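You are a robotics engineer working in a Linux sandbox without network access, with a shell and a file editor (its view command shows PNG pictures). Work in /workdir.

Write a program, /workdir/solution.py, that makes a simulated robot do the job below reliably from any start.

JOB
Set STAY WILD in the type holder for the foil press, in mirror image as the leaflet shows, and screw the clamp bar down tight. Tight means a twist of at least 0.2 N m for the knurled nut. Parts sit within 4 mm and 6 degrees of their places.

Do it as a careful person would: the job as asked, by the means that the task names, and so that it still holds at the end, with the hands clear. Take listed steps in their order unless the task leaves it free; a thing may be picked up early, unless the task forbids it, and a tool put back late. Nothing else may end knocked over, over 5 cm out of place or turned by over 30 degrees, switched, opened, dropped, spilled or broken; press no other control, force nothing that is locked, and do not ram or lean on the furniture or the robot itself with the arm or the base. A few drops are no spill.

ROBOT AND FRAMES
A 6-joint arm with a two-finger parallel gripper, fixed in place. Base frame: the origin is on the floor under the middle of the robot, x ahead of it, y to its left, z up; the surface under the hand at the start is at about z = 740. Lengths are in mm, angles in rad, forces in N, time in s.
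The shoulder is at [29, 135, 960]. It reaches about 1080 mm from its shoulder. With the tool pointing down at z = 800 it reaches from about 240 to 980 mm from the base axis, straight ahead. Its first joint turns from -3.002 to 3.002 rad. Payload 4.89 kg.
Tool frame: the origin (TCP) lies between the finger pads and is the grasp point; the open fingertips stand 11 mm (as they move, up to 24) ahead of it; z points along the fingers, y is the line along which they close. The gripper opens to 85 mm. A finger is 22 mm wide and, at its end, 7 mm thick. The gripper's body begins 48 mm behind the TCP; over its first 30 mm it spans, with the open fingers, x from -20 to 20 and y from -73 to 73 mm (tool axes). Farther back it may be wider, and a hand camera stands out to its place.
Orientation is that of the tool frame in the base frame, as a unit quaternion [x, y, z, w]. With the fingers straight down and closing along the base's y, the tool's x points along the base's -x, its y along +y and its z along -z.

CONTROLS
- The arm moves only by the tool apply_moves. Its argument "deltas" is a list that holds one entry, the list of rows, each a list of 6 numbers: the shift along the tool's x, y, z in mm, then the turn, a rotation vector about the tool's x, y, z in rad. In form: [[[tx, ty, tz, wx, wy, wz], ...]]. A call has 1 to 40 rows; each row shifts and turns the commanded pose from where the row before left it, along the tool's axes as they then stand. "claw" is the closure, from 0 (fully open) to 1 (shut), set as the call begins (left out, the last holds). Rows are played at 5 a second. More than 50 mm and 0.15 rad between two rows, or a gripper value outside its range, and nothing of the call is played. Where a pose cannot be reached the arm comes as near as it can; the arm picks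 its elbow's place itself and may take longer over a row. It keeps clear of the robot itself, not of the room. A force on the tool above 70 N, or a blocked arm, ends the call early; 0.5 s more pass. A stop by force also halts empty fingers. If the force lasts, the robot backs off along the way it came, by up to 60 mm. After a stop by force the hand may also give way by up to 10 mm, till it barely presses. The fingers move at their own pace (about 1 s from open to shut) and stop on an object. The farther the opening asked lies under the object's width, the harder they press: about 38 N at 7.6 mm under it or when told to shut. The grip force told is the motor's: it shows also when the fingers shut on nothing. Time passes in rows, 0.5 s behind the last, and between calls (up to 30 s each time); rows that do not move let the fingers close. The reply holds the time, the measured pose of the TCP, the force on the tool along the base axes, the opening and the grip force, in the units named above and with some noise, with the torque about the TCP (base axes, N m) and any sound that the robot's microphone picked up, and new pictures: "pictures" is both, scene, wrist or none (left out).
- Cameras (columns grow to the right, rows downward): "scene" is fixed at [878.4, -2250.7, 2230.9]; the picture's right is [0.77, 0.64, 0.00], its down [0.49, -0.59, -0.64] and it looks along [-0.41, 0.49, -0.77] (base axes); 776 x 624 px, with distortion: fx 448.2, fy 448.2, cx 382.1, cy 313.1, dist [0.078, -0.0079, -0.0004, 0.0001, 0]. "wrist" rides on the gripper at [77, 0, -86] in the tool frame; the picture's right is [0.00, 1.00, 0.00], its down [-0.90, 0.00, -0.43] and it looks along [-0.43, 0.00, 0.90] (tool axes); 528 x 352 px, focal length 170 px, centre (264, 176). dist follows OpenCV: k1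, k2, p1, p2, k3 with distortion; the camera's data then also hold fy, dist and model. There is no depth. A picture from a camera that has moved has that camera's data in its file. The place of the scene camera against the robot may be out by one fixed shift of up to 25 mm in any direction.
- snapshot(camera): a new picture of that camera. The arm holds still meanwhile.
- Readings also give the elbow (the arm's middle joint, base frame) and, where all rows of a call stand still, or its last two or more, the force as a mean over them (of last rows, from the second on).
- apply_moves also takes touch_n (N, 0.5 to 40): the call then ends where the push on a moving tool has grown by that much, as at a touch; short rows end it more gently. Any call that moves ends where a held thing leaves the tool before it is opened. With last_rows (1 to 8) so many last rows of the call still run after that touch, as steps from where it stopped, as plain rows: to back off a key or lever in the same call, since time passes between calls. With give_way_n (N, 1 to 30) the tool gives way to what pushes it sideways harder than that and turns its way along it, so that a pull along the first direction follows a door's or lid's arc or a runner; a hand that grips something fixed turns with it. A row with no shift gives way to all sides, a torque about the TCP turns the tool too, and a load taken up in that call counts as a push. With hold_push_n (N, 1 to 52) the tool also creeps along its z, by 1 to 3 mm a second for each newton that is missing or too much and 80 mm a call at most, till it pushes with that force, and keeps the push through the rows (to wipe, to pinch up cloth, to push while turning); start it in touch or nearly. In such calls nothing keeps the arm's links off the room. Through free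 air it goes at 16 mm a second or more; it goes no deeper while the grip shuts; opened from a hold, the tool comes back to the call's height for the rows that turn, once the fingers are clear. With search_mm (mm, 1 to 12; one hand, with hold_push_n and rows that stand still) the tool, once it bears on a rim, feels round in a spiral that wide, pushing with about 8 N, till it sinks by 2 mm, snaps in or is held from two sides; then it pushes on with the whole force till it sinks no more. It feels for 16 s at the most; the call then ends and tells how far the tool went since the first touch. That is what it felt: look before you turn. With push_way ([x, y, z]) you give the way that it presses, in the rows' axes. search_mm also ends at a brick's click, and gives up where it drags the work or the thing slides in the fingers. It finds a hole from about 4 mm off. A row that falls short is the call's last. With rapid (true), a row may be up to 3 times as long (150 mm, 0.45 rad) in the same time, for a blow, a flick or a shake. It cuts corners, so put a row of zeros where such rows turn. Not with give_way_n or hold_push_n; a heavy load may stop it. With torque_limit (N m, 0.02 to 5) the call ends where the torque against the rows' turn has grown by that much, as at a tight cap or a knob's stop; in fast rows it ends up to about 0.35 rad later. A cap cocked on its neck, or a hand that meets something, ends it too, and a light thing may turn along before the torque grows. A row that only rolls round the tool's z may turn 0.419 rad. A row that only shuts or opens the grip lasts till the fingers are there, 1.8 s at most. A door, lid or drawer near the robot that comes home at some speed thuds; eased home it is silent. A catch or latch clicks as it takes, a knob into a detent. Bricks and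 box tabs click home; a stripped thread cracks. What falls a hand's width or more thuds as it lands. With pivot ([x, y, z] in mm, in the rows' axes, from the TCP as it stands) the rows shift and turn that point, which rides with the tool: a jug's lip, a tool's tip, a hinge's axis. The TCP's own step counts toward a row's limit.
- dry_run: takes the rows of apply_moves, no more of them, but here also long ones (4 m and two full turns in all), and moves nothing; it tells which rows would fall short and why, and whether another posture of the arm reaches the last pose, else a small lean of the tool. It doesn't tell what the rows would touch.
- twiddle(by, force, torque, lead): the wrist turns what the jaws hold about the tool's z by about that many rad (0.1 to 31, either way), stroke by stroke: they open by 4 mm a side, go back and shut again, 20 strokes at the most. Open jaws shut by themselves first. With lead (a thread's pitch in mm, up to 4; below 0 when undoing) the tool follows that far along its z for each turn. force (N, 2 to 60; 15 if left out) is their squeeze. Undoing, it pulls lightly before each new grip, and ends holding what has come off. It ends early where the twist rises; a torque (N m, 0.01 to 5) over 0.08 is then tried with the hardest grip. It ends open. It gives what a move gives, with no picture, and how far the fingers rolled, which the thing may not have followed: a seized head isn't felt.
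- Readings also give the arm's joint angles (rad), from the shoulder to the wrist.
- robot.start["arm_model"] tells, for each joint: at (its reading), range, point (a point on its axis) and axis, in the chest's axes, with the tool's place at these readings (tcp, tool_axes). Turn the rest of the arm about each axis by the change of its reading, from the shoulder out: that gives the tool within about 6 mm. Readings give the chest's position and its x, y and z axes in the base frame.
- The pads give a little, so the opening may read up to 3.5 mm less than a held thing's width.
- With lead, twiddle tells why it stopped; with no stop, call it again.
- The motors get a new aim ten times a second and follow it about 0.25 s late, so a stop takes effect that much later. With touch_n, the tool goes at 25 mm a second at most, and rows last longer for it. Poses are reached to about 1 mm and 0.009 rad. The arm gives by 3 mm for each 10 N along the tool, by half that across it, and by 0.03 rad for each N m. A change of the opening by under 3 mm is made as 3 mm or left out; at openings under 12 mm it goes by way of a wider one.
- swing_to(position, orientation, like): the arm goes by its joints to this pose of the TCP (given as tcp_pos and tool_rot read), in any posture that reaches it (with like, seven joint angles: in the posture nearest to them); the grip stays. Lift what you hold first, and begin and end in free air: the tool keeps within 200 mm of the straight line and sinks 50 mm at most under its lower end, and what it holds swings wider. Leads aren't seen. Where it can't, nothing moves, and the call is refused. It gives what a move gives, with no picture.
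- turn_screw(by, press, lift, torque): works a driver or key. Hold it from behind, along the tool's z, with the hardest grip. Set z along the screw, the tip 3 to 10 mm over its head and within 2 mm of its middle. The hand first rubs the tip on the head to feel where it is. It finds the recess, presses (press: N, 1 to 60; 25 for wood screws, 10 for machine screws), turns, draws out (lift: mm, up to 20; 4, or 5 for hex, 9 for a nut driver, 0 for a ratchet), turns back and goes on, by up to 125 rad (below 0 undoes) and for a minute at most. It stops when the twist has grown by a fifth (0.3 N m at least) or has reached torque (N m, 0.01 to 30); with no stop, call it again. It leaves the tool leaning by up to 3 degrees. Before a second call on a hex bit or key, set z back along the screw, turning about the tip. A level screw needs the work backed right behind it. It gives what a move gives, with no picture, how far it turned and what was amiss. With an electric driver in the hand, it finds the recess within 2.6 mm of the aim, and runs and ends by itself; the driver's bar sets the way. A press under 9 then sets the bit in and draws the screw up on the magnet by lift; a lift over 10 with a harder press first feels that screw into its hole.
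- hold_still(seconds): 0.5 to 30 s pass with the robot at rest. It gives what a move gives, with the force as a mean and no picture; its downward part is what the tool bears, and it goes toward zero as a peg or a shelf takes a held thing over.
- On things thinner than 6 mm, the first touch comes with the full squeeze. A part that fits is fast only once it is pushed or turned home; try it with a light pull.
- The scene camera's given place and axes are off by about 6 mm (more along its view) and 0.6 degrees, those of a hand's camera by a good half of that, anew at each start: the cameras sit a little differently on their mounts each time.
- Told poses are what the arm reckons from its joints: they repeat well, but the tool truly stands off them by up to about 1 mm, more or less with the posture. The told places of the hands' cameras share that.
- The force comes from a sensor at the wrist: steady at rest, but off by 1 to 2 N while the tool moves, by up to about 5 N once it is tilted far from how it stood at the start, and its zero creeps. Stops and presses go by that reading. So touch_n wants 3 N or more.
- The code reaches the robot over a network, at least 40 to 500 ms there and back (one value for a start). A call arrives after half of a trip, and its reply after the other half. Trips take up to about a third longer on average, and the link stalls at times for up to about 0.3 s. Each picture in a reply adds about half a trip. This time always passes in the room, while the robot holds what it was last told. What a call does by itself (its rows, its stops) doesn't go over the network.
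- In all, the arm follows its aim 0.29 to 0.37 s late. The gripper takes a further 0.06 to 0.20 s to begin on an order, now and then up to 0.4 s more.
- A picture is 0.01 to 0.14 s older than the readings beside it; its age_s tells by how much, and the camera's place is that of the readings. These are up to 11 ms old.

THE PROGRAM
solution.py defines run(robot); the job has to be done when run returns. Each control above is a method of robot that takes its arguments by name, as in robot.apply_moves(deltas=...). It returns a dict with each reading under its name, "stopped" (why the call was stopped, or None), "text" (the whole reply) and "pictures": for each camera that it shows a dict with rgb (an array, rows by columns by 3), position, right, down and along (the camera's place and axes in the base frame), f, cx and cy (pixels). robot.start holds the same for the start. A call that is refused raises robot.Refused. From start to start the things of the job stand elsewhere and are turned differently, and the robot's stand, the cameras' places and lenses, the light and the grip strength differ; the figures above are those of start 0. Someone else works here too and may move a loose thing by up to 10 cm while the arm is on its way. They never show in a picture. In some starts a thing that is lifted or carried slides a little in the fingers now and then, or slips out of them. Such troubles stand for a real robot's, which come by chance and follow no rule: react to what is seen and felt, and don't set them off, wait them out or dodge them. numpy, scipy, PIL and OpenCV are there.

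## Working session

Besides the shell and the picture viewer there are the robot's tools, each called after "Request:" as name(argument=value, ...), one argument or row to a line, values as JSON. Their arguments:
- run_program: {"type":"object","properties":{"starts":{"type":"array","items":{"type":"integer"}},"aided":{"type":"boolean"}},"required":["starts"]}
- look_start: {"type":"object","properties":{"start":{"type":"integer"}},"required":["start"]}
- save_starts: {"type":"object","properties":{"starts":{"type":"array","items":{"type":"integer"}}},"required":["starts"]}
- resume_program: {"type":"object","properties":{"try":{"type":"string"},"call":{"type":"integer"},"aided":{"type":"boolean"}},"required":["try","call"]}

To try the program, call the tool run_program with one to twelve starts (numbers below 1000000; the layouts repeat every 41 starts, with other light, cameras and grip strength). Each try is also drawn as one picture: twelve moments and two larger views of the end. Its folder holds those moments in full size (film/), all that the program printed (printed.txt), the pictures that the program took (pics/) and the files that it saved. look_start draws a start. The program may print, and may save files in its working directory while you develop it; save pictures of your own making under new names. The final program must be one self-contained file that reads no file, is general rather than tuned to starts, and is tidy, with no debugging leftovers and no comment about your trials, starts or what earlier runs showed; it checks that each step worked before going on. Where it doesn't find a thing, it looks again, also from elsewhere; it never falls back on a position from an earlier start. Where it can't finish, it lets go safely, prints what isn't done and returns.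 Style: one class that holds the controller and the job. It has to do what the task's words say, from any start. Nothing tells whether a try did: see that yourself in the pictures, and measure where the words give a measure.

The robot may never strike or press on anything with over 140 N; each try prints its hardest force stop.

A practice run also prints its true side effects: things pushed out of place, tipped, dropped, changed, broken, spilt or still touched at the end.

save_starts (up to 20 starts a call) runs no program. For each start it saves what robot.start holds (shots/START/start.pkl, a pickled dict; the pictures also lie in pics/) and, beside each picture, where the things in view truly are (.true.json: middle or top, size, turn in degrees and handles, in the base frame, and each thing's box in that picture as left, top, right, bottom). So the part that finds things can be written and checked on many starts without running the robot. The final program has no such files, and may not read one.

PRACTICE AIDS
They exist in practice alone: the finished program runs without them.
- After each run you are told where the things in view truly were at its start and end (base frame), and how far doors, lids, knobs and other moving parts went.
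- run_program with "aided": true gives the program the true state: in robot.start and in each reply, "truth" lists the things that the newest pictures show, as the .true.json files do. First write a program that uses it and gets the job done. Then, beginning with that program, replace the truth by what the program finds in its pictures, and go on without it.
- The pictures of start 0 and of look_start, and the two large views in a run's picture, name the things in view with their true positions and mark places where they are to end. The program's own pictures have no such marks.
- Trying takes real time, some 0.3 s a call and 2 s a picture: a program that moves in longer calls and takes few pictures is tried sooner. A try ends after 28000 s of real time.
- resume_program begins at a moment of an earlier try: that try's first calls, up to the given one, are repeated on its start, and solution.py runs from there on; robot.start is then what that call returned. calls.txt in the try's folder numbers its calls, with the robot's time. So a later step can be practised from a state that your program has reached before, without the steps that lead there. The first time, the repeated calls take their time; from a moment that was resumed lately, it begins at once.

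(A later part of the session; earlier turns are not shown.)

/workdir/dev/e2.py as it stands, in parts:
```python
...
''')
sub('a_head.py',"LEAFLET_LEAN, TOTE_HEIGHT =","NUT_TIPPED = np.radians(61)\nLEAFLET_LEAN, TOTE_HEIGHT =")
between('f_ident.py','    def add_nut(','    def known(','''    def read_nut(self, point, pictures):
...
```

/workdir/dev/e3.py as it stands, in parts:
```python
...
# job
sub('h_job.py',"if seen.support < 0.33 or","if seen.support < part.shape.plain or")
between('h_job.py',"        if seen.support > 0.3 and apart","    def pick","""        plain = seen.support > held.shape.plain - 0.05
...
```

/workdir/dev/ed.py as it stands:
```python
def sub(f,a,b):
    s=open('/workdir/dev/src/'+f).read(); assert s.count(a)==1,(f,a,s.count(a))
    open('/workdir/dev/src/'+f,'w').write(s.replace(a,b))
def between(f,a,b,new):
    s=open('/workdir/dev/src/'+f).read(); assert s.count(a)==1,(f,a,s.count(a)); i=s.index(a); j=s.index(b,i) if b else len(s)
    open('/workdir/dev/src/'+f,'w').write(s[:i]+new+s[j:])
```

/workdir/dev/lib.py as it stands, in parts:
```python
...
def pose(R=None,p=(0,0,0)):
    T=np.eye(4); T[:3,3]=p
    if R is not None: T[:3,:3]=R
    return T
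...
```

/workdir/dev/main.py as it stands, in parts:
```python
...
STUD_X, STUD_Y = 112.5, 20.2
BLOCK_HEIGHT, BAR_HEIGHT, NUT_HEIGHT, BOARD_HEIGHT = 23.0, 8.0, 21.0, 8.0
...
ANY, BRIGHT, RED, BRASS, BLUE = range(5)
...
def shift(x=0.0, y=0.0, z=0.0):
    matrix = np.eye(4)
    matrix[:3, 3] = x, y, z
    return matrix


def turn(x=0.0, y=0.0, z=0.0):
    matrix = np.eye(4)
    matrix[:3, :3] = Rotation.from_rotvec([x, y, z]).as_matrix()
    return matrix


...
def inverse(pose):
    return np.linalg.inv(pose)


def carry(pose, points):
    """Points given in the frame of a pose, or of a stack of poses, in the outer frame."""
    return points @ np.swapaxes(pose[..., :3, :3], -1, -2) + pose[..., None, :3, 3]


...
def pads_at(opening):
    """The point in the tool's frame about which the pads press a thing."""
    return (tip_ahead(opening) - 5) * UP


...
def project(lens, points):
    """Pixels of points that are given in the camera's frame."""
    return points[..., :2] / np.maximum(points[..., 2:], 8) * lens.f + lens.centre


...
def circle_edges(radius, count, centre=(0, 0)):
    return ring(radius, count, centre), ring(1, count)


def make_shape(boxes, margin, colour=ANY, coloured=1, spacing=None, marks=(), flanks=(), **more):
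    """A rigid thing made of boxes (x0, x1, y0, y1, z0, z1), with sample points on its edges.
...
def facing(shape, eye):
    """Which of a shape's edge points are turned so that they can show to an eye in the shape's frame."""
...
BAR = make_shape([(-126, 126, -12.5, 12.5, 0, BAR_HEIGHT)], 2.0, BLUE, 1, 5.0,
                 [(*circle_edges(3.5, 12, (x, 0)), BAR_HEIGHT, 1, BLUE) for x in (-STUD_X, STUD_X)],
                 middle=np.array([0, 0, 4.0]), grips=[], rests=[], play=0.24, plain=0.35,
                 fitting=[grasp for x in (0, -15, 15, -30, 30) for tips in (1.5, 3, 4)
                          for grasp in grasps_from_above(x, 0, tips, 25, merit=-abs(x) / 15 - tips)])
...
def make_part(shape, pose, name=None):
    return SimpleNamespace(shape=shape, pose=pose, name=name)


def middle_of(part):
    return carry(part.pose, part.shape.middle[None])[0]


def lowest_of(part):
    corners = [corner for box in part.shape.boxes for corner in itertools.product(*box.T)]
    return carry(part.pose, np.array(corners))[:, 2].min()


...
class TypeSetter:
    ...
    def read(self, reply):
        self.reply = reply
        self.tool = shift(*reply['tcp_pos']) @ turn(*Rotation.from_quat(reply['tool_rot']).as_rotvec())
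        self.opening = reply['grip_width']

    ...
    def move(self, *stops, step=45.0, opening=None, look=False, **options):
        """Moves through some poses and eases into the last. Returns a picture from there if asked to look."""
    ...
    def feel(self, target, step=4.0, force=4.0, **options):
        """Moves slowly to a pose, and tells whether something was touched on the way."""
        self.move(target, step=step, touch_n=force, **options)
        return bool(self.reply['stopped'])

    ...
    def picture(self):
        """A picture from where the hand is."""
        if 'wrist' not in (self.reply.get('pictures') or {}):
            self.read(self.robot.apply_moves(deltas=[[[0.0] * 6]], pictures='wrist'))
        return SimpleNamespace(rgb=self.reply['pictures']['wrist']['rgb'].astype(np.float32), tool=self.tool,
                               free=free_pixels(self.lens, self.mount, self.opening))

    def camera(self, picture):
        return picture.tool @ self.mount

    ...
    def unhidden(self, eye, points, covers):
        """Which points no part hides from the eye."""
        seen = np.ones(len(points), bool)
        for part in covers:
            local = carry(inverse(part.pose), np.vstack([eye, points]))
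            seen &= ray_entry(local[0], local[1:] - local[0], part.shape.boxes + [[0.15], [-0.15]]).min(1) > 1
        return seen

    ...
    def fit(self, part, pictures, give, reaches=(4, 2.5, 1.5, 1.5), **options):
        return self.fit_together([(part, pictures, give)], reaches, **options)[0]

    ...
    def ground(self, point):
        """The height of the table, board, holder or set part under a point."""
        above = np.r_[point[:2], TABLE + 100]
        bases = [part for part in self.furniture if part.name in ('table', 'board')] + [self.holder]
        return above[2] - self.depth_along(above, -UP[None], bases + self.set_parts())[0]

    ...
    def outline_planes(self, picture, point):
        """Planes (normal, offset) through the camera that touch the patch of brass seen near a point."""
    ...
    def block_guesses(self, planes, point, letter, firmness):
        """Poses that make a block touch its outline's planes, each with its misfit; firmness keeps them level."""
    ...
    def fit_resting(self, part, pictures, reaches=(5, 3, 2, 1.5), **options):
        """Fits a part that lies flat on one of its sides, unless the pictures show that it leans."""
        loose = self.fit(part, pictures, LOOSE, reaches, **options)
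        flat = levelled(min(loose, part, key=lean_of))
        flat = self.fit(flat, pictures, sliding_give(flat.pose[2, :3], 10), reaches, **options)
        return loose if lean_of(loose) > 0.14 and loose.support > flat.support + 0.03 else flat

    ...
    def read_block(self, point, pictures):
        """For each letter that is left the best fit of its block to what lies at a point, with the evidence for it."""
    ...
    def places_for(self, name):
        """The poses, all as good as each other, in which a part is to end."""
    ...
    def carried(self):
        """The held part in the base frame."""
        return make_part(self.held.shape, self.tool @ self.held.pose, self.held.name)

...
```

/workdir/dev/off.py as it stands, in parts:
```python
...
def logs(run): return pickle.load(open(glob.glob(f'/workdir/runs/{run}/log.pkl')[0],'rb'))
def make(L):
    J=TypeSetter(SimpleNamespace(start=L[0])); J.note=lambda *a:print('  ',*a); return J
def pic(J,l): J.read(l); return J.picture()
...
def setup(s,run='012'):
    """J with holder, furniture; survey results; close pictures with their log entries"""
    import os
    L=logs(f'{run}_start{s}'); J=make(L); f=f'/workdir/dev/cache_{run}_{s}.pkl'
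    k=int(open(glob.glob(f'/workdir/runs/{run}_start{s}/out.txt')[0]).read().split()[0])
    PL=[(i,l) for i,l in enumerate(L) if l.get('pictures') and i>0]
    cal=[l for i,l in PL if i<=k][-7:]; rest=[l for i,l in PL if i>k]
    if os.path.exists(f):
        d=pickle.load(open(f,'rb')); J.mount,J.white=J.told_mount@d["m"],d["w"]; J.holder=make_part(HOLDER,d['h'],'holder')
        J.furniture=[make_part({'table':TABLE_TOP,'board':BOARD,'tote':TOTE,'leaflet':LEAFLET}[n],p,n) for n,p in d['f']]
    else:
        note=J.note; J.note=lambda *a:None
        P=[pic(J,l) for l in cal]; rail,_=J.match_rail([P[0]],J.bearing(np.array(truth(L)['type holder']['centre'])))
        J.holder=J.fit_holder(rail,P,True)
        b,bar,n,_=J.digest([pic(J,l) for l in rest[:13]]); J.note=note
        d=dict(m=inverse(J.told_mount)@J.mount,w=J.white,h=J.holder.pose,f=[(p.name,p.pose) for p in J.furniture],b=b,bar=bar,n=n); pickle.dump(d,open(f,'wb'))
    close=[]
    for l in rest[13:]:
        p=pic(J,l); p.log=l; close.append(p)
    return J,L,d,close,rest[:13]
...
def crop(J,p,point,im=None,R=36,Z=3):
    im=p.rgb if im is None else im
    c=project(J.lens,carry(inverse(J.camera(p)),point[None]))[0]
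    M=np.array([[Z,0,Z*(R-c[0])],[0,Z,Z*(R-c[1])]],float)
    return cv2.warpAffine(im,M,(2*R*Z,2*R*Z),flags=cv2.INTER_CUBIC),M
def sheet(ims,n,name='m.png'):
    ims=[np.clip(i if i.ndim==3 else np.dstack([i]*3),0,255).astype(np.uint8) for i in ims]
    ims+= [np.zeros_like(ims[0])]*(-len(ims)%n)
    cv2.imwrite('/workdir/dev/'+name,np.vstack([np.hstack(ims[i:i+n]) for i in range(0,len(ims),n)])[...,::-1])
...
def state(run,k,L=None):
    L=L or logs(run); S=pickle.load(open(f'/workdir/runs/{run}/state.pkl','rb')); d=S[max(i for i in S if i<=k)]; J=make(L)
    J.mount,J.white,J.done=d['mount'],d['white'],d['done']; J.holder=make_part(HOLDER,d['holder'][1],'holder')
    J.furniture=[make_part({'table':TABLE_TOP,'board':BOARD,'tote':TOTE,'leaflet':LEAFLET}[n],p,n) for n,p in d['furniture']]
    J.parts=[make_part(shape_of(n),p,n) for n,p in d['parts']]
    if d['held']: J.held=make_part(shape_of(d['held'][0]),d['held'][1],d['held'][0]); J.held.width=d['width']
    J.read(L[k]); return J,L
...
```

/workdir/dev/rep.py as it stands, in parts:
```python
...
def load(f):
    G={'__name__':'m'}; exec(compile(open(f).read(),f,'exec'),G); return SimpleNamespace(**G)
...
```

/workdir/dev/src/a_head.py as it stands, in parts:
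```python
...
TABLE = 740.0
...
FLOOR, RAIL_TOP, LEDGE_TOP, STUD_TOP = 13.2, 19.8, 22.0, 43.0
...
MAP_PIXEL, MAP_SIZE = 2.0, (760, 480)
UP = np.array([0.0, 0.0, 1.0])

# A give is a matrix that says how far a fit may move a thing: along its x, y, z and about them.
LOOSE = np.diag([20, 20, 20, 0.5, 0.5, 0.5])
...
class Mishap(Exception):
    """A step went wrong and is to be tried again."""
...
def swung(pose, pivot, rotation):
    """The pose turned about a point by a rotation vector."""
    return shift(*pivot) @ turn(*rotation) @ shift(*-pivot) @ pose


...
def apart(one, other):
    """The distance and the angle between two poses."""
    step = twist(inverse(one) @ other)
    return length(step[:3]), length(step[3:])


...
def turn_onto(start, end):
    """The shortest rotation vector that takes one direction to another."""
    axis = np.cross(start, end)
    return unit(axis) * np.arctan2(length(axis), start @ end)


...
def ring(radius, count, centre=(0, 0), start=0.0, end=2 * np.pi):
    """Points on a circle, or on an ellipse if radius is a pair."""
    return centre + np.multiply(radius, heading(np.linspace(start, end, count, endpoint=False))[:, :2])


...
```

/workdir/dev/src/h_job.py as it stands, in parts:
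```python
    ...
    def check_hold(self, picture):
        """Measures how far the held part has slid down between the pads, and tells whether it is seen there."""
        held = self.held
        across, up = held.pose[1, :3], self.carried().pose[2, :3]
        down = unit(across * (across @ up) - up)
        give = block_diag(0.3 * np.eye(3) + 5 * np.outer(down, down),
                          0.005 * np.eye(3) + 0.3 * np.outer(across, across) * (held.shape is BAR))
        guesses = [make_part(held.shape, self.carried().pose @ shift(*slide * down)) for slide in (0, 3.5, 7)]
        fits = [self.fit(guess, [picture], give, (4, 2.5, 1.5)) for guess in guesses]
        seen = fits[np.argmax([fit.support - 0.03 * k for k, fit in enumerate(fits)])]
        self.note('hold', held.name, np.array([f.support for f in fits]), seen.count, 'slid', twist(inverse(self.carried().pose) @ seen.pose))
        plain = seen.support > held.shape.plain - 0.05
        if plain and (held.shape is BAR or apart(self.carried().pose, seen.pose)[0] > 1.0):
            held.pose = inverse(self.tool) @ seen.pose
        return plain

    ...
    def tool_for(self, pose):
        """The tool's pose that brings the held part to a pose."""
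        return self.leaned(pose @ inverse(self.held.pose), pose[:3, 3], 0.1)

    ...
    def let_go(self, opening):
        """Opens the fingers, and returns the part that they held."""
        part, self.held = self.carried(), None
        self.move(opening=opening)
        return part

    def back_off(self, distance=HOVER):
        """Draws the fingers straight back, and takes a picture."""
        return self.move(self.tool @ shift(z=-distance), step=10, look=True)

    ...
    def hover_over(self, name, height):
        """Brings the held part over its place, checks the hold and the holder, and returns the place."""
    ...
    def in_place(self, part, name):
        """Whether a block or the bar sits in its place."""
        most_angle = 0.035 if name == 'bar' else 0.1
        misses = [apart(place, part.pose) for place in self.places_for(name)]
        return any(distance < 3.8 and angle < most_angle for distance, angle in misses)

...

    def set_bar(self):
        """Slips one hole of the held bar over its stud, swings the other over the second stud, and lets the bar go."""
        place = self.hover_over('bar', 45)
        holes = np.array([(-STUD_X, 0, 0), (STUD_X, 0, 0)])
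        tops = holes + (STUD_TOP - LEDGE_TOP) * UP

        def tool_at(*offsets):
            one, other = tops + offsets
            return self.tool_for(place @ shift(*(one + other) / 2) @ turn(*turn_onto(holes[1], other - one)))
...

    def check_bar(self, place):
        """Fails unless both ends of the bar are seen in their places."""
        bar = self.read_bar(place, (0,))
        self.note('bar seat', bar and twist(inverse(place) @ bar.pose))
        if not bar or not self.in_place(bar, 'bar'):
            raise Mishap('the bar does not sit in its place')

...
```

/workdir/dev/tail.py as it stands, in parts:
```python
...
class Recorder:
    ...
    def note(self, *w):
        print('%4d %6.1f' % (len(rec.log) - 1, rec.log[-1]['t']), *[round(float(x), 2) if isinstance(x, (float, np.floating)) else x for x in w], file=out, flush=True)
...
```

```bash
cd /workdir/dev; python - <<'E'
from off import *
L=logs('015_start1'); last=None
for k,l in enumerate(L):
    for t in l.get('truth') or []:
        if t['name']=='type holder' and (t['centre'],t['yaw'])!=last: last=(t['centre'],t['yaw']); print(k,last)
E
grep -E "^ *(5[0-9][0-9]|6[0-9][0-9]|7[0-9][0-9]) " ../runs/015_start1/out.txt | cut -c1-210 | tail -75
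```

```text
0 ([544.0, 544.0, 761.0], -124.0)
 593 1737.5 stock nut[730 381 760]/0 nut[818 247 760]/0 bar[810 377 759]/1
 594 1742.5 confirm bar 0.82 0.33 126 [ 0.71 -0.01 -0.03 -0.    0.    0.  ]
 595 1746.0 confirm bar 0.93 0.76 84 [ 0.5   0.22  0.01 -0.   -0.    0.  ]
 596 1747.9 closed 25.0 38.8 [-0.5   0.44 -0.09  0.    0.    0.01]
 598 1755.0 hold bar [0.77 0.77 0.76] 60 slid [-0.2   0.1   0.62 -0.    0.01  0.  ]
 598 1755.0 holder 0.86 57 [-0.03  0.28 -0.01  0.    0.   -0.  ]
 600 1760.5 hold bar [0.76 0.77 0.74] 57 slid [-0.03 -0.07  2.68  0.    0.01  0.  ]
 600 1760.5 holes [ 0.29  0.05 -2.21  0.12 -0.16  6.6 ] False
 602 1764.9 hold bar [0.76 0.75 0.74] 58 slid [-0.2  -0.07  0.72  0.    0.01  0.  ]
 602 1764.9 holes [-0.07  0.13 -2.17 -0.27  2.6   6.81] True
 604 1768.0 hold bar [0.81 0.82 0.8 ] 58 slid [-0.14 -0.04  0.27  0.    0.01  0.  ]
 604 1768.0 holes [-0.76 -0.02  3.55 -1.   -0.34 13.87] True
 606 1772.6 hold bar [0.79 0.79 0.79] 58 slid [-0.08  0.04 -0.23 -0.   -0.01 -0.  ]
 606 1772.6 holes [ 0.26 -1.03 -6.1  -0.08 -2.1   6.05] False
 608 1776.4 hold bar [0.71 0.7  0.7 ] 58 slid [-0.15 -0.08  0.67  0.    0.   -0.  ]
 608 1776.4 holes [-0.56 -1.75 -5.19 -0.57  0.6  -3.83] True
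 614 1794.5 bar [560.9  531.62 765.89] [ 0. -0.] 0.7 0.44 loose [-0.    0.04] 0.76
 614 1794.5 bar seat [ 0.55 -0.48  3.77 -0.   -0.    0.  ]
 614 1794.5 MISHAP bar the bar does not sit in its place [438.5 415.  820.7]
 629 1840.5 leaflet 0.67
 629 1840.5 tote 0.67
 633 1860.7 bar [560.35 531.61 763.71] [0. 0.] 0.64 0.55 loose [ 0.   -0.01] 0.64
 633 1860.7 stock nut[730 381 760]/0 nut[818 247 760]/0 bar[560 532 768]/0
 634 1866.1 confirm nut 0.61 0.61 48 [ 0.92 -0.07  0.    0.    0.    0.  ]
 635 1869.4 confirm nut 0.54 0.54 48 [-0.12 -0.22  0.01  0.   -0.    0.  ]
 636 1870.9 confirm nut 0.58 0.58 48 [ 0.13  0.21  0.01  0.   -0.    0.  ]
 637 1872.4 confirm nut 0.59 0.59 48 [ 0.28  0.07  0.01  0.   -0.    0.  ]
 638 1874.3 closed 24.6 38.2 [0.63 0.91 0.55 0.   0.   0.  ]
 641 1881.2 INJECT first nut 0.68 [ 29.48 217.49  70.59]
 642 1882.9 MISHAP first nut dropped for the test [672.5 395.  833.5]
 645 1890.1 confirm nut 0.61 0.61 48 [-0.76 -0.22  0.01 -0.   -0.   -0.  ]
 646 1893.4 confirm nut 0.59 0.59 48 [ 0.64  0.1   0.   -0.   -0.   -0.  ]
 647 1895.3 closed 25.0 38.7 [-0.33 -1.03 -0.11 -0.    0.   -0.  ]
 649 1901.2 hold nut [0.68 0.68 0.22] 32 slid [-0.02 -0.    0.2   0.   -0.    0.  ]
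 649 1901.2 holder 0.86 39 [-0.95  0.22 -0.    0.    0.   -0.  ]
 651 1906.2 stud [ 0.75  0.54 -6.57] True
 666 1951.1 leaflet 0.66
 666 1951.1 tote 0.72
 669 1966.3 nut [481.79 457.45 762.12] [478.96 461.34 775.71] 90.0 0.33 199 loose 94.04 0.27
 672 1981.3 nut [605.96 641.52 762.12] [594.39 634.23 760.87] 0.0 0.22 144 loose 11.4 0.24
 675 1995.4 nut [689.48 416.76 748.  ] [704.69 413.57 755.04] 61.0 0.51 235 loose 59.66 0.53
 675 1995.4 stock nut[694 415 761]/61
 675 1995.4 detour nut skew 0 0.81 45 25 1.0 1.0
 676 2007.6 confirm nut 0.59 0.59 48 [ 0.19 -0.21 -0.32  0.01  0.    0.  ]
 677 2010.9 confirm nut 0.57 0.57 48 [-0.22  1.66  0.39  0.11 -0.    0.06]
 678 2012.4 confirm nut 0.62 0.62 48 [ 0.08  0.31 -0.16  0.13 -0.    0.07]
 679 2014.4 closed 25.4 38.7 [-0.14 -0.55 -0.47  0.   -0.   -0.01]
 680 2016.7 put down True [644.61 375.18 748.  ] 59.94
 681 2020.6 hold nut [0.56 0.55 0.54] 32 slid [ 0.05  0.07  0.53 -0.    0.    0.  ]
 683 2025.8 touched down [-0.27 -0.42 -0.2 ]
 688 2041.3 nut [644.34 374.7  759.8 ] [643.64 374.2  748.6 ] 0.0 0.67 144 loose 3.27 0.69
 689 2054.0 confirm nut 0.6 0.6 48 [ 0.29 -0.25  0.01 -0.    0.   -0.  ]
 690 2057.5 confirm nut 0.68 0.68 48 [ 0.1  -0.04  0.01 -0.    0.   -0.  ]
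 691 2059.0 confirm nut 0.69 0.69 48 [ 0.01 -0.4   0.01 -0.    0.   -0.  ]
 692 2060.7 closed 25.4 39.2 [ 0.03  0.12 -0.11  0.    0.   -0.  ]
 695 2068.2 INJECT second nut 0.45 [-81.05  58.13  76.55]
 696 2069.9 MISHAP second nut dropped for the test [627.6 587.1 844.6]
 711 2114.5 leaflet 0.67
 711 2114.5 tote 0.73
 714 2129.7 nut [483.12 458.94 762.12] [479.55 461.41 775.21] 90.0 0.33 199 loose 95.22 0.29
 717 2143.9 nut [605.96 641.52 762.12] [594.41 634.16 760.97] 0.0 0.21 144 loose 9.85 0.24
 717 2143.9 nut [623.27 585.83 740.  ] [621.91 580.98 748.17] 61.0 0.44 187 loose 59.32 0.46
 718 2158.8 nut [624.49 539.16 740.  ] [616.22 552.64 739.76] 0.0 0.15 144 loose 4.98 0.15
 722 2182.7 nut [102.7  498.37 740.  ] [109.73 496.07 742.37] 61.0 0.22 192 loose 58.16 0.22
 724 2194.4 nut [-34.18 489.23 740.  ] [-41.25 502.54 755.97] 90.0 0.22 196 loose 101.58 0.17
 728 2218.1 nut [343.71 996.41 740.  ] [ 325.75 1018.25  745.79] 90.0 0.18 220 loose 104.5 0.17
 728 2218.1 nut [531.55 429.1  740.  ] [531.71 426.43 752.37] 61.0 0.18 228 loose 61.36 0.19
 731 2241.5 nut [855.47 236.33 740.  ] [838.05 251.89 748.49] 90.0 0.17 192 loose 93.88 0.16
 731 2241.5 nut [ 72.65 503.76 740.  ] [ 70.05 498.57 743.18] 0.0 0.18 143 loose 16.11 0.17
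 732 2258.9 nut [ 13.51 497.59 740.  ] [ 21.84 502.29 748.67] 90.0 0.28 204 loose 96.76 0.31
 733 2267.3 nut [144.21 490.8  740.  ] [133.96 471.54 755.61] 90.0 0.23 197 loose 83.76 0.21
 735 2278.9 nut [239.74 855.98 748.  ] [231.15 874.34 758.02] 90.0 0.12 146 loose 96.04 0.17
 736 2289.5 nut [201.48 479.87 740.  ] [193.59 473.59 754.9 ] 90.0 0.2 159 loose 96.32 0.19
 738 2301.0 CAPPED
 738 2301.0 cpu 252.91
```

```bash
cd /workdir/dev; cat > t42.py <<'E'
from off import *
HOLE=make_shape([(-126, 126, -12.5, 12.5, 0, BAR_HEIGHT)], 2.0, BLUE, 1, None,[(*circle_edges(3.5, 16, (x, 0)), BAR_HEIGHT, 1, BLUE) for x in (-STUD_X, STUD_X)])
for run in sys.argv[1:]:
    L=logs(run); ks=[int(l.split()[0]) for l in open(f'/workdir/runs/{run}/out.txt') if ' hold bar' in l]
    S=pickle.load(open(f'/workdir/runs/{run}/state.pkl','rb'))
    print(run)
    for k in ks[:int(os.environ.get('N',99))]:
        k0=k
        while S.get(k0-1,{}).get('held'): k0-=1
        J,_=state(run,k0,L); J.read(L[k]); p=J.picture(); held=J.held
        if not held: continue
        t=[t for t in L[k].get('truth') or [] if t['name']=='clamp bar']
        c=J.carried(); pads=carry(inverse(held.pose),pads_at(25)[None])[0]
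        g=np.diag([0.01,1,0.01,0.0001,0.0001,0.0001]); g=np.c_[g,0.3*np.r_[np.cross(pads,[0,1,0]),0,1,0]]
        f=max([J.fit(make_part(HOLE,c.pose@shift(*pads)@turn(y=a)@shift(*-pads)),[p],g,(4,2.5,1.5)) for a in (-0.05,0,0.05)],key=lambda f:f.support)
        e=np.sort(carry(f.pose,np.array([(-112.5,0,0),(112.5,0,0)]))[:,2]-783)
        e0=np.sort(carry(c.pose,np.array([(-112.5,0,0),(112.5,0,0)]))[:,2]-783)
        if t:
            a,b=t[0]['foot_top_z']; m=(a+b)/2-4-783; d=(b-a-8)/2*112.5/126
            print(k,'true',np.array([m-d,m+d]).round(1),'rigid',e0.round(1),'hole',e.round(1),round(f.support,2),f.count)
E
N=42 python t42.py 015_start1 015_start11
```

```text
015_start1
223 true [25. 25.] rigid [25. 25.] hole [24. 26.] 0.75 16
225 true [-9.1  5.1] rigid [-8.9  5.1] hole [-7.5  3.7] 0.59 16
227 true [-7.1  8.1] rigid [-7.2  8.7] hole [-5.6  7. ] 0.58 16
229 true [-6.8 12.8] rigid [-7.3 13.6] hole [-6.2 12.5] 0.54 16
231 true [-14.8   4.8] rigid [-15.2   5.8] hole [-13.2   3.7] 0.52 16
233 true [-14.4  -3.6] rigid [-14.9  -2.6] hole [-12.2  -5.3] 0.49 16
235 true [-14.4  -3.6] rigid [-15.   -2.9] hole [-12.3  -5.6] 0.47 16
237 true [-14.3  -2.7] rigid [-14.8  -2.6] hole [-12.4  -5.1] 0.43 16
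239 true [-13.4  -2.6] rigid [-14.1  -1.6] hole [-16.5   0.9] 0.45 13
241 true [-14.4  -3.6] rigid [-14.6  -2.9] hole [-17.5   0.1] 0.49 13
244 true [5.3 9.7] rigid [5.3 9.8] hole [5.3 9.8] 0.58 16
270 true [23. 23.] rigid [23.1 23.3] hole [22.  24.3] 0.67 16
272 true [-11.   6.] rigid [-11.2   6.1] hole [-9.9  4.9] 0.57 16
274 true [-13.5  -4.5] rigid [-13.2  -5. ] hole [-11.1  -7.1] 0.51 16
276 true [-18.9  -0.1] rigid [-14.4  -4.9] hole [-17.1  -2.2] 0.48 16
278 true [-14.3  -2.7] rigid [-9.3 -8.1] hole [-18.1   0.7] 0.5 11
280 true [-19.8  -0.2] rigid [-11.1  -9.1] hole [-20.1  -0. ] 0.52 9
282 true [-16.   0.] rigid [-12.7  -3.9] hole [-17.2   0.6] 0.47 9
285 true [ 5.3 10.7] rigid [-3.  17.5] hole [7.1 7.4] 0.73 11
311 true [25. 25.] rigid [23.9 24.6] hole [22.8 25.7] 0.73 16
313 true [-10.1   5.1] rigid [-10.2   4.4] hole [-9.   3.2] 0.58 16
315 true [-12.1   3.1] rigid [-12.5   2.4] hole [-11.3   1.2] 0.56 16
317 true [-6.8 12.8] rigid [-6.6 12.2] hole [-5.6 11.1] 0.69 16
319 true [-12.9   5.9] rigid [-12.9   5.5] hole [-11.3   3.8] 0.63 16
321 true [-14.2  -1.8] rigid [-14.7  -1.9] hole [-16.4  -0.2] 0.47 16
323 true [-17.9  -0.1] rigid [-16.7  -2.1] hole [-16.7  -2. ] 0.52 16
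325 true [-15.1   0.1] rigid [-13.6  -2.6] hole [-13.9  -2.3] 0.53 16
327 true [-16.   0.] rigid [-15.2  -2.2] hole [-15.5  -1.9] 0.56 16
329 true [-16.   1.] rigid [-14.7  -1.7] hole [-15.   -1.4] 0.56 16
332 true [-0.4 10.4] rigid [1.4 8.4] hole [-0.6 10.4] 0.56 16
358 true [23.2 25.8] rigid [23.2 23.3] hole [21.8 24.8] 0.8 16
360 true [-4.9 12.9] rigid [-4.6 10.5] hole [-3.1  9. ] 0.8 16
362 true [-11.9   5.9] rigid [-14.8   6.9] hole [-10.2   2.2] 0.6 16
364 true [-9.6 14.6] rigid [-10.3  14.5] hole [-7.6 11.7] 0.63 16
366 true [-9.4 16.4] rigid [-7.5 13. ] hole [-7.6 13. ] 0.77 16
368 true [-12.9   4.9] rigid [-11.1   1.8] hole [-10.9   1.6] 0.55 16
370 true [-13.4  -2.6] rigid [-11.4  -6.4] hole [-11.2  -6.6] 0.44 16
372 true [-16.   0.] rigid [-12.4  -4.7] hole [-13.9  -3.3] 0.6 16
374 true [-13.3  -1.7] rigid [-9.7 -7.7] hole [-11.4  -6. ] 0.5 16
376 true [-15.1   0.1] rigid [-10.4  -5.8] hole [-12.5  -3.7] 0.58 15
378 true [-15.1   0.1] rigid [-9.7 -6.3] hole [-12.3  -3.7] 0.56 16
381 true [5.3 9.7] rigid [ 2.1 10.3] hole [4.1 8.2] 0.46 15
015_start11
224 true [24.1 24.9] rigid [24.3 24.7] hole [23.3 25.7] 0.74 13
226 true [-7.1  7.1] rigid [-7.   7.2] hole [-6.   6.2] 0.71 13
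228 true [-8.1  7.1] rigid [-7.4  7.4] hole [-5.6  5.6] 0.7 15
230 true [-5.7 16.7] rigid [-5.3 16.6] hole [-3.7 15. ] 0.72 14
232 true [-5.8 13.8] rigid [-5.1 13.6] hole [-3.8 12.2] 0.7 13
234 true [-10.1   5.1] rigid [-9.9  5.5] hole [-8.3  3.9] 0.67 14
236 true [-13.5  -4.5] rigid [-12.9  -4.2] hole [-11.7  -5.4] 0.48 13
```

```bash
cd /workdir/dev; python - <<'E'
from ed import *
between('h_job.py','    def set_bar(self):','    def check_bar(',
'''    def bar_tool(self, place, offsets):
        """The tool's pose that puts the held bar's two holes at some offsets from the tops of the studs."""
        one, other = HOLES + (STUD_TOP - LEDGE_TOP) * UP + offsets
        return self.tool_for(place @ shift(*(one + other) / 2) @ turn(*turn_onto(HOLES[1], other - one)))

    def thread(self, place, offsets, end):
        """Lowers one hole of the held bar over its stud, and feels by a push from the side whether it has caught."""
        chosen = np.eye(2)[end][:, None]
        self.move(self.bar_tool(place, offsets + chosen * (0, 0, 10)), step=4)
        self.feel(self.bar_tool(place, offsets), step=1.0)
        lowered, bar = self.tool, self.carried().pose
        caught = self.feel(self.bar_tool(place, offsets + chosen * (0, 5.5, 0)), step=1.0, force=3.5)
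        self.note('thread', end, (carry(inverse(place) @ bar, HOLES) - HOLES - 21 * UP).ravel(), caught, (carry(inverse(place) @ self.carried().pose, HOLES) - HOLES - 21 * UP)[end])
        self.move(lowered)
        hole, pads = carry(bar, HOLES)[end], carry(lowered, pads_at(self.opening)[None])[0]
        if not caught and hole[2] < TABLE + STUD_TOP:
            # An end that stands on the stud has turned the bar between the pads.
            on_stud = np.r_[hole[:2], TABLE + STUD_TOP]
            self.held.pose = inverse(lowered) @ swung(bar, pads, turn_onto(hole - pads, on_stud - pads))
        return caught

    def set_bar(self):
        """Slips one hole of the held bar over its stud, then the other, and lets the bar go."""
        place = self.hover_over('bar', 45)
        for x, y in [(0, 0), *ring(1.8, 4, start=np.pi / 2, end=2.5 * np.pi), *ring(3, 8)]:
            if self.thread(place, np.array([(x, y, -6), (x, y, 7)]), 0):
                x, y, _ = carry(inverse(place) @ self.carried().pose, HOLES)[0] - HOLES[0]
                for side in (0, 1.8, -1.8, 3.3, -3.3):
                    if self.thread(place, np.array([(x, y, -6), (x, side, -6)]), 1):
                        self.let_go(34)
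                        self.back_off(60)
                        return self.check_bar(place)
                break
        raise Mishap('the bar does not go onto the studs')

''')
sub('h_job.py','''        give = block_diag(0.3 * np.eye(3) + 5 * np.outer(down, down),
                          0.005 * np.eye(3) + 0.3 * np.outer(across, across) * (held.shape is BAR))
''','''        give = block_diag(0.3 * np.eye(3) + 5 * np.outer(down, down), 0.005 * np.eye(3))
''')
sub('h_job.py','''        if plain and (held.shape is BAR or apart(self.carried().pose, seen.pose)[0] > 1.0):''','''        if plain and held.shape is not BAR and apart(self.carried().pose, seen.pose)[0] > 1.0:''')
sub('h_job.py','''        most_angle = 0.035 if name == 'bar' else 0.1
        misses = [apart(place, part.pose) for place in self.places_for(name)]
        return any(distance < 3.8 and angle < most_angle for distance, angle in misses)''','''        limits = (7, 0.035) if name == 'bar' else (3.8, 0.1)
        return any(np.less(apart(place, part.pose), limits).all() for place in self.places_for(name))''')
sub('a_head.py','''UP = np.array([0.0, 0.0, 1.0])
''','''UP = np.array([0.0, 0.0, 1.0])
HOLES = np.array([(-STUD_X, 0, 0), (STUD_X, 0, 0)])
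''')
E
grep -E "^ *(1[2-9][0-9]) " ../runs/015_start7/out.txt | cut -c1-250 | head -40; echo; grep -E "^ *(1[0-9][0-9]) " ../runs/015_start5/out.txt | cut -c1-250 | head -30;  echo; tail -50 ../runs/015_start2/out.txt | cut -c1-250
```

```text
 120  352.8 closed 27.9 30.7 [-0.6  -0.65 -0.63 -0.    0.    0.  ]
 123  360.3 MISHAP * the part slipped out of the fingers [400.5 607.8 839.7]
 139  400.4 leaflet 0.65
 139  400.4 tote 0.76
 142  413.9 stock W[207 799 759]/0 D[210 666 758]/0 L[376 865 751]/0 I[640 288 759]/0 nut[657 387 762]/0 nut[783 290 760]/0 bar[743 396 760]/0 *[391 682 755]/84
 142  413.9 detour * skew 0 -1.02 48 28 25.37 1.0
 143  418.5 confirm * 0.34 0.04 91 [-0.25 -1.3   0.17 -0.16  0.03 -0.02]
 143  418.5 MISHAP * the part is not where it was [426.4 675.1 809.6]
 158  457.8 leaflet 0.66
 158  457.8 tote 0.74
 161  471.3 stock W[207 799 759]/0 D[210 666 758]/0 L[376 865 751]/0 I[640 288 759]/0 nut[657 387 762]/0 nut[783 290 760]/0 bar[743 396 760]/0 *[391 681 756]/85
 161  471.3 detour * skew 0 -1.16 48 28 26.71 1.0
 162  476.0 confirm * 0.35 0.06 101 [-0.2  -0.64  0.95 -0.11  0.02 -0.01]
 163  479.0 confirm * 0.28 0.12 87 [-0.32 -1.26  0.77 -0.05  0.01 -0.  ]
 163  479.0 MISHAP * the part is not where it was [412.  677.8 773.6]
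 178  518.0 leaflet 0.65
 178  518.0 tote 0.79
 181  531.6 stock W[207 799 759]/0 D[210 666 758]/0 L[376 865 751]/0 I[640 288 759]/0 nut[657 387 762]/0 nut[783 290 760]/0 bar[743 396 760]/0 *[391 678 754]/96
 181  531.6 detour * skew 0 -2.07 48 28 36.87 1.0
 182  539.5 confirm * 0.27 0.13 86 [-0.23  0.7  -0.97  0.03  0.   -0.  ]
 182  539.5 MISHAP * the part is not where it was [344.3 665.2 805.4]
 197  579.6 leaflet 0.66
 197  579.6 tote 0.74

 100  315.6 confirm Y 0.77 0.72 77 [-0.07 -0.03 -0.03 -0.    0.    0.  ]
 101  317.1 closed 28.1 39.5 [-0.66  0.57 -0.79  0.01 -0.    0.  ]
 103  324.5 hold Y [0.51 0.52 0.11] 52 slid [-0.07 -0.01  0.11  0.    0.    0.  ]
 103  324.5 holder 0.78 72 [-0.27  0.   -0.01  0.    0.    0.  ]
 105  329.9 down [-3.66 -0.58 -0.22] [0.5, 0.3, 1.1]
 106  331.9 packed [-0.51 -0.71 -0.22] True
 108  335.9 placed Y 0.76 0.68 73 [-0.61 -0.38 -0.16  0.    0.    0.02]
 109  339.1 confirm * 0.65 0.56 89 [ 0.38  0.04 -0.04 -0.   -0.   -0.01]
 110  342.0 confirm * 0.65 0.6 85 [ 0.    0.09 -0.05 -0.   -0.    0.01]
 111  343.6 closed 28.1 38.9 [-0.44 -0.28 -0.83  0.   -0.    0.01]
 113  349.2 INJECT * 0 [-31.34  18.02  54.22]
 114  350.7 MISHAP * dropped for the test [526.8 643.1 829.9]
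 129  389.4 leaflet 0.44
 129  389.4 tote 0.71
 132  403.4 stock I[729 356 758]/0 L[430 837 758]/0 D[329 758 758]/0 W[233 881 758]/0 nut[688 476 758]/0 nut[836 367 759]/0 bar[800 485 759]/0
 145  440.0 leaflet 0.44
 145  440.0 tote 0.7
 148  454.3 stock I[729 356 758]/0 L[430 837 758]/0 D[329 758 758]/0 W[233 881 758]/0 nut[688 476 758]/0 nut[836 367 759]/0 bar[800 485 759]/0
 161  491.0 leaflet 0.46
 161  491.0 tote 0.7
 164  505.2 stock I[729 356 758]/0 L[430 837 758]/0 D[329 758 758]/0 W[233 881 758]/0 nut[688 476 758]/0 nut[836 367 759]/0 bar[800 485 759]/0
 177  542.1 leaflet 0.43
 177  542.1 tote 0.71
 180  556.4 stock I[729 356 758]/0 L[430 837 758]/0 D[329 758 758]/0 W[233 881 758]/0 nut[688 476 758]/0 nut[836 367 759]/0 bar[800 485 759]/0
 193  593.1 leaflet 0.45
 193  593.1 tote 0.72
 196  607.5 stock I[729 356 758]/0 L[430 837 758]/0 D[329 758 758]/0 W[233 881 758]/0 nut[688 476 758]/0 nut[836 367 759]/0 bar[800 485 759]/0

 461 1724.2 MISHAP second nut the part is not where it was [763.9 602.3 772.7]
 476 1766.2 leaflet 0.49
 476 1766.2 tote 0.89
 479 1783.1 nut [737.99 528.81 761.5 ] [737.89 523.16 767.94] 61.0 0.23 234 loose 65.87 0.27
 479 1783.1 nut [758.69 592.77 740.  ] [770.27 599.86 763.4 ] 180.0 0.25 202 loose 174.93 0.27
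 482 1803.3 nut [520.95 474.79 761.49] [526.37 473.61 763.77] 61.0 0.32 199 loose 61.91 0.32
 482 1803.3 nut [784.59 599.77 740.  ] [776.26 616.62 751.97] 90.0 0.34 194 loose 95.32 0.36
 485 1824.9 nut [553.22  77.7  740.  ] [535.48  78.17 759.02] 90.0 0.2 162 loose 91.11 0.22
 488 1840.0 nut [ 75.98 496.3  740.  ] [ 71.67 496.88 753.02] 90.0 0.22 196 loose 105.24 0.16
 490 1853.7 nut [546.07 -94.71 740.  ] [556.58 -98.49 747.98] 61.0 0.26 193 loose 65.66 0.25
 491 1864.7 nut [ 24.82 493.59 740.  ] [ 29.53 507.94 753.  ] 90.0 0.23 194 loose 92.51 0.24
 492 1875.3 nut [728.3  581.78 740.  ] [731.38 558.12 751.7 ] 90.0 0.23 203 loose 79.4 0.16
 492 1875.3 nut [560.45 -17.63 740.  ] [561.    -0.1  746.13] 61.0 0.22 197 loose 60.55 0.22
 495 1896.2 nut [366.78 870.44 740.  ] [346.3  874.3  750.79] 90.0 0.15 160 loose 85.57 0.16
 495 1896.2 nut [555.66 -51.35 740.  ] [551.18 -36.14 752.48] 90.0 0.24 186 loose 94.99 0.22
 495 1896.2 nut [491.04 496.35 740.  ] [493.22 494.66 751.39] 61.0 0.25 174 loose 65.29 0.24
 498 1924.4 nut [533.2  172.35 740.  ] [540.71 173.09 749.31] 61.0 0.22 176 loose 55.17 0.2
 499 1934.9 nut [312.85 819.73 740.  ] [301.07 828.94 750.4 ] 90.0 0.15 161 loose 107.2 0.18
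 499 1934.9 nut [692.27 571.12 740.  ] [697.22 579.59 753.38] 90.0 0.16 197 loose 83.51 0.17
 499 1934.9 stock nut[779 605 752]/90
 499 1934.9 MISHAP second nut there is no room to take the part [357.4 713.3 809.1]
 514 2007.2 leaflet 0.46
 514 2007.2 tote 0.9
 517 2024.5 nut [737.99 528.81 761.5 ] [724.87 524.33 762.73] 0.0 0.25 144 loose 10.55 0.27
 517 2024.5 nut [765.34 585.3  740.  ] [774.28 594.79 739.96] 0.0 0.18 144 loose 13.46 0.16
 520 2044.2 nut [518.13 474.95 761.49] [544.06 475.37 770.85] 90.0 0.26 196 loose 86.01 0.26
 520 2044.2 nut [785.08 608.24 740.  ] [779.32 604.98 751.42] 90.0 0.36 248 loose 87.9 0.36
 523 2065.0 nut [547.9   83.67 740.  ] [526.03  71.31 749.54] 90.0 0.2 205 loose 87.41 0.17
 525 2075.5 nut [531.54 168.19 740.  ] [525.37 170.41 753.15] 90.0 0.26 196 loose 93.25 0.26
 525 2075.5 nut [557.42  27.87 740.  ] [560.88  44.9  751.61] 90.0 0.22 178 loose 91.37 0.24
 528 2099.8 nut [314.18 818.24 740.  ] [311.72 820.45 740.74] 0.0 0.1 144 loose 21.42 0.12
 531 2118.3 nut [547.56 -93.38 740.  ] [555.39 -86.49 742.56] 0.0 0.2 144 loose 6.75 0.2
 531 2118.3 nut [492.53 497.68 740.  ] [501.94 506.69 749.79] 61.0 0.24 230 loose 56.96 0.22
 531 2118.3 nut [562.92   0.64 740.  ] [543.14  -9.68 749.13] 61.0 0.2 237 loose 69.6 0.19
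 531 2118.3 nut [541.39 118.04 740.  ] [537.52 139.93 757.56] 90.0 0.17 241 loose 90.26 0.15
 531 2118.3 nut [552.07  57.93 740.  ] [561.95  50.48 747.71] 61.0 0.18 221 loose 69.41 0.16
 535 2163.6 nut [ 22.   493.75 740.  ] [ 41.49 511.37 754.2 ] 90.0 0.26 141 loose 93.81 0.23
 535 2163.6 nut [555.66 -51.35 740.  ] [549.17 -63.73 745.95] 61.0 0.22 192 loose 57.57 0.23
 535 2163.6 nut [237.52 741.93 740.  ] [226.11 735.77 747.5 ] 61.0 0.14 168 loose 59.7 0.12
 535 2163.6 stock nut[789 613 751]/90
 535 2163.6 MISHAP second nut there is no room to take the part [-63.  564.  807.4]
 550 2233.6 leaflet 0.47
 550 2233.6 tote 0.83
 553 2250.1 nut [737.99 528.81 761.5 ] [724.7  524.46 761.88] 0.0 0.23 144 loose 10.29 0.25
 553 2250.1 nut [766.67 583.81 740.  ] [779.85 603.02 755.25] 90.0 0.2 198 loose 90.88 0.21
 556 2269.0 nut [519.46 473.46 761.49] [516.65 475.85 767.13] 61.0 0.21 185 loose 68.7 0.22
 557 2278.2 nut [786.74 612.4  740.  ] [771.   602.67 752.09] 90.0 0.36 207 loose 90.88 0.35
 560 2294.6 nut [551.72  76.37 740.  ] [555.78  98.8  752.34] 90.0 0.2 194 loose 102.82 0.2
 561 2305.8 CAPPED
 561 2305.8 cpu 692.03
```

```bash
cd /workdir/dev; cat > t43.py <<'E'
from off import *
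ims=[]
for run,ks,pt in (('015_start7',(140,141,142,143,162,163),(391,679,752)),('015_start5',(130,131,132,146,147,148),(511,576,753)),('015_start2',(460,461,518,519,520,557),(778,607,752))):
    L=logs(run); J=make(L)
    for k in ks:
        if not L[k].get('pictures'): print('no',k); ims.append(np.zeros((288,288,3))); continue
        p=pic(J,L[k]); im,_=crop(J,p,np.array(pt,float),R=48,Z=3); cv2.putText(im,str(k),(4,16),0,0.55,(255,255,0),2); ims.append(im)
    print([t for t in L[ks[2]]['truth'] if np.hypot(*(np.array(t['centre'][:2])-pt[:2]))<40])
sheet(ims,6)
E
python t43.py
```

```text
[{'name': 'star type block', 'centre': [391.0, 679.0, 752.0], 'size': [25.0, 36.0, 23.0], 'yaw': 4.0, 'tilt': 180, 'foot_top_z': [740.0, 763.0]}]
[{'name': 'star type block', 'centre': [511.0, 576.0, 753.0], 'size': [25.0, 36.0, 23.0], 'yaw': -8.0, 'tilt': 124, 'foot_top_z': [732.0, 775.0]}]
[{'name': 'knurled nut', 'centre': [778.0, 607.0, 752.0], 'size': [25.0, 25.0, 21.0], 'yaw': -162.0, 'tilt': 90, 'foot_top_z': [737.0, 768.0]}]
```

View /workdir/dev/m.png

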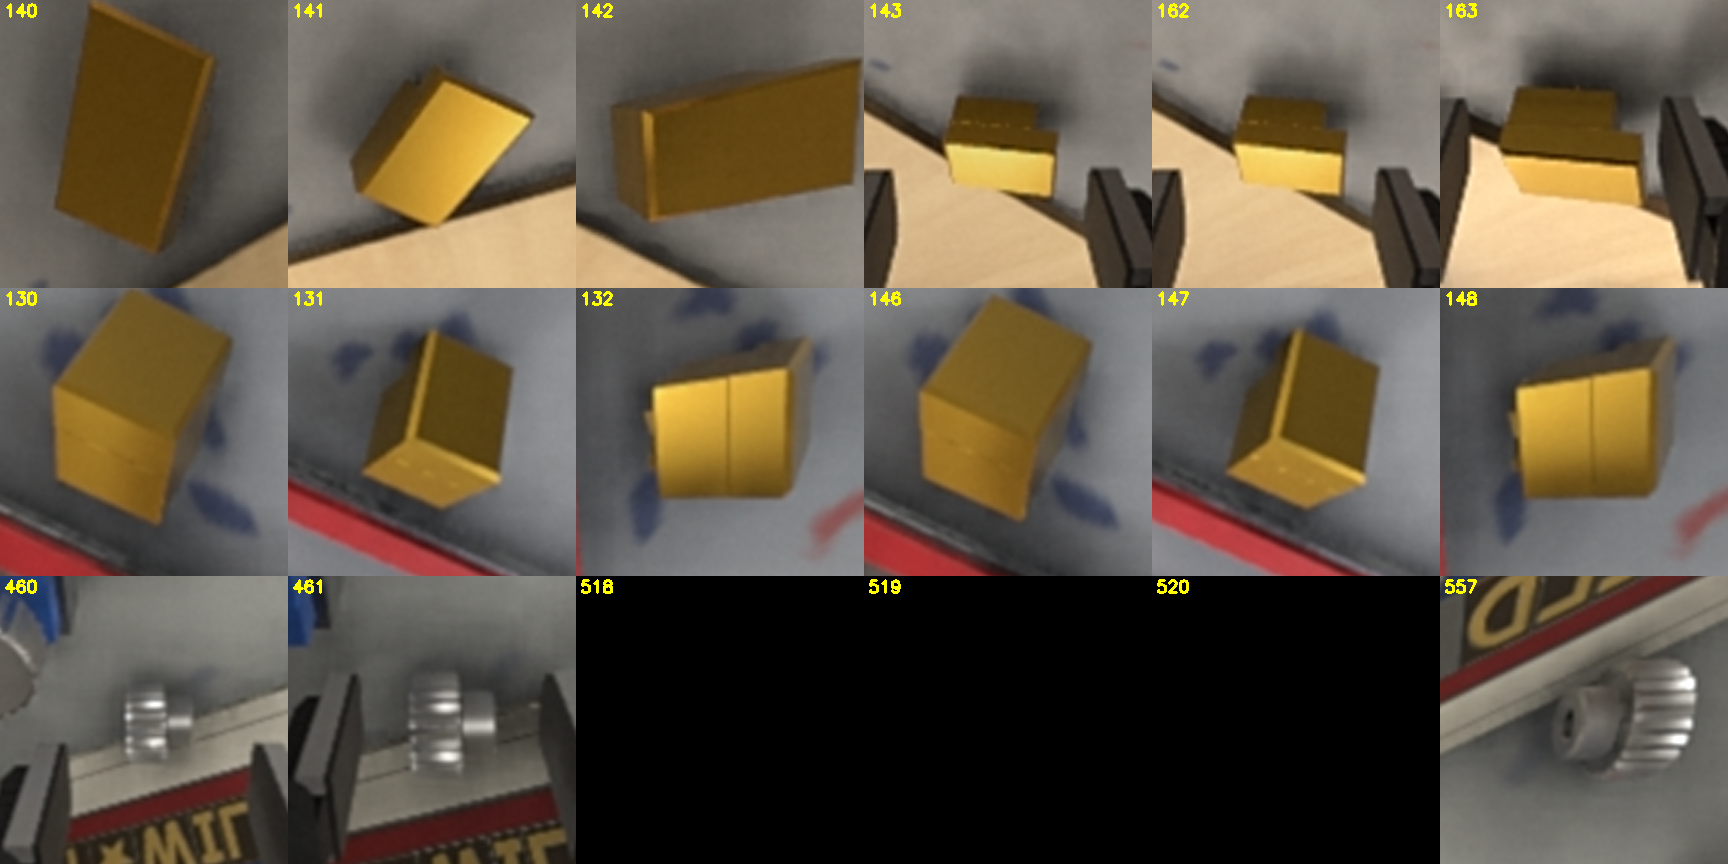

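```bash
cd /workdir/dev; cat > t44.py <<'E'
from off import *
def tilt(p): return round(np.degrees(np.arccos(np.clip(p.pose[2,2],-1,1))))
def show(J,p,part,pt):
    im,M=crop(J,p,pt,R=48,Z=3); im=np.ascontiguousarray(np.clip(im,0,255).astype(np.uint8))
    cam=J.camera(p); P=carry(part.pose,part.shape.points); ok=J.unhidden(cam[:3,3],P,[part])&facing(part.shape,carry(inverse(part.pose),cam[None,:3,3])[0])
    for q in project(J.lens,carry(inverse(cam),P[ok])): cv2.circle(im,tuple(np.round(M@np.r_[q,1]).astype(int).tolist()),1,(0,255,255),-1)
    return im
if __name__=='__main__':
  ims=[]
  for run,ks,pt in (('015_start7',(140,141,142),(391,679,752)),('015_start7',(179,180,181),(391,679,752)),('015_start5',(130,131,132),(511,576,753))):
    J,L=state(run,ks[-1]); P=[pic(J,L[k]) for k in ks]; pt=np.array(pt,float)
    planes=np.vstack([J.outline_planes(p,pt) for p in P]); print(run,len(planes),J.ground(pt))
    for firm in (40,4000):
        for m,g in J.block_guesses(planes,pt,'*',firm):
            f=J.fit_resting(g,P); print('  ',firm,round(m,2),tilt(g),middle_of(g),round(lowest_of(g),1),'->',tilt(f),middle_of(f),round(lowest_of(f),1),round(f.support,2),f.count)
    R=J.read_block(pt,P); print({k:(round(f.evidence,1),tilt(f),round(f.support,2)) for k,f in R.items()})
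    if '*' in R: ims+=[show(J,p,R['*'],pt) for p in P]
  sheet(ims,6)
E
python t44.py
```

```text
015_start7 44 739.9999999
   40 1.51 12 [391.67 680.46 763.28] 748.8 -> 17 [391.21 679.32 763.33] 746.9 0.26 299
   40 1.57 91 [390.69 680.12 756.31] 742.4 -> 84 [391.2  681.62 755.38] 738.6 0.38 205
   40 1.57 14 [390.08 678.33 761.19] 746.2 -> 21 [389.81 679.09 761.42] 744.6 0.23 266
   4000 1.58 90 [390.57 680.25 755.95] 743.3 -> 90 [390.75 680.99 756.02] 743.5 0.26 201
   4000 1.66 90 [391.14 679.02 756.06] 743.5 -> 90 [390.82 678.12 755.95] 743.4 0.3 199
   4000 1.67 90 [389.91 679.86 755.89] 743.3 -> 90 [390.57 680.53 756.03] 743.5 0.31 168
{'*': (np.float64(-4.1), 84, np.float64(0.38)), 'W': (np.float64(-12.7), 90, np.float64(0.32)), 'I': (np.float64(-6.3), 85, np.float64(0.36)), 'L': (np.float64(-6.9), 90, np.float64(0.4)), 'D': (np.float64(4.7), 180, np.float64(0.49))}
015_start7 48 739.9999999
   40 1.03 7 [391.51 680.23 760.85] 747.9 -> 0 [390.7  680.21 754.14] 744.1 0.26 269
   40 1.06 91 [390.9  679.07 755.91] 741.2 -> 90 [390.79 677.99 756.05] 743.5 0.33 199
   40 1.07 90 [390.3  679.43 756.68] 740.1 -> 96 [390.73 678.29 753.56] 737.8 0.37 170
   4000 1.07 0 [391.34 680.77 760.57] 750.5 -> 11 [391.94 680.82 756.68] 742.3 0.27 271
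   4000 1.14 90 [390.77 680.35 756.03] 743.4 -> 90 [390.66 680.92 756.1 ] 743.6 0.3 203
   4000 1.16 90 [391.01 678.71 755.77] 743.1 -> 90 [390.76 678.13 756.16] 743.7 0.34 199
{'*': (np.float64(-8.9), 96, np.float64(0.37)), 'W': (np.float64(-17.2), 90, np.float64(0.27)), 'I': (np.float64(-11.5), 88, np.float64(0.35)), 'L': (np.float64(-7.8), 90, np.float64(0.4)), 'D': (np.float64(4.6), 180, np.float64(0.5))}
015_start5 48 739.9999999
   40 1.32 15 [511.04 577.15 753.59] 737.8 -> 0 [512.2  576.48 758.38] 748.4 0.22 259
   40 1.35 121 [510.85 576.63 752.91] 733.1 -> 121 [511.87 578.93 757.86] 738.7 0.5 152
   40 1.36 27 [511.46 575.75 756.17] 736.5 -> 0 [512.94 575.12 759.59] 749.6 0.15 253
   4000 1.36 1 [510.86 577.92 752.29] 742.0 -> 0 [511.74 577.33 754.69] 744.7 0.26 262
   4000 1.5 89 [511.1  577.05 753.21] 740.5 -> 90 [510.07 577.61 751.98] 739.5 0.21 200
   4000 1.57 90 [510.13 576.78 754.13] 741.5 -> 90 [509.57 576.9  754.03] 741.5 0.26 164
{'*': (np.float64(1.0), 121, np.float64(0.5)), 'W': (np.float64(-12.5), 91, np.float64(0.31)), 'I': (np.float64(-10.1), 86, np.float64(0.3)), 'L': (np.float64(-13.8), 0, np.float64(0.21)), 'D': (np.float64(-1.0), 119, np.float64(0.4))}
```

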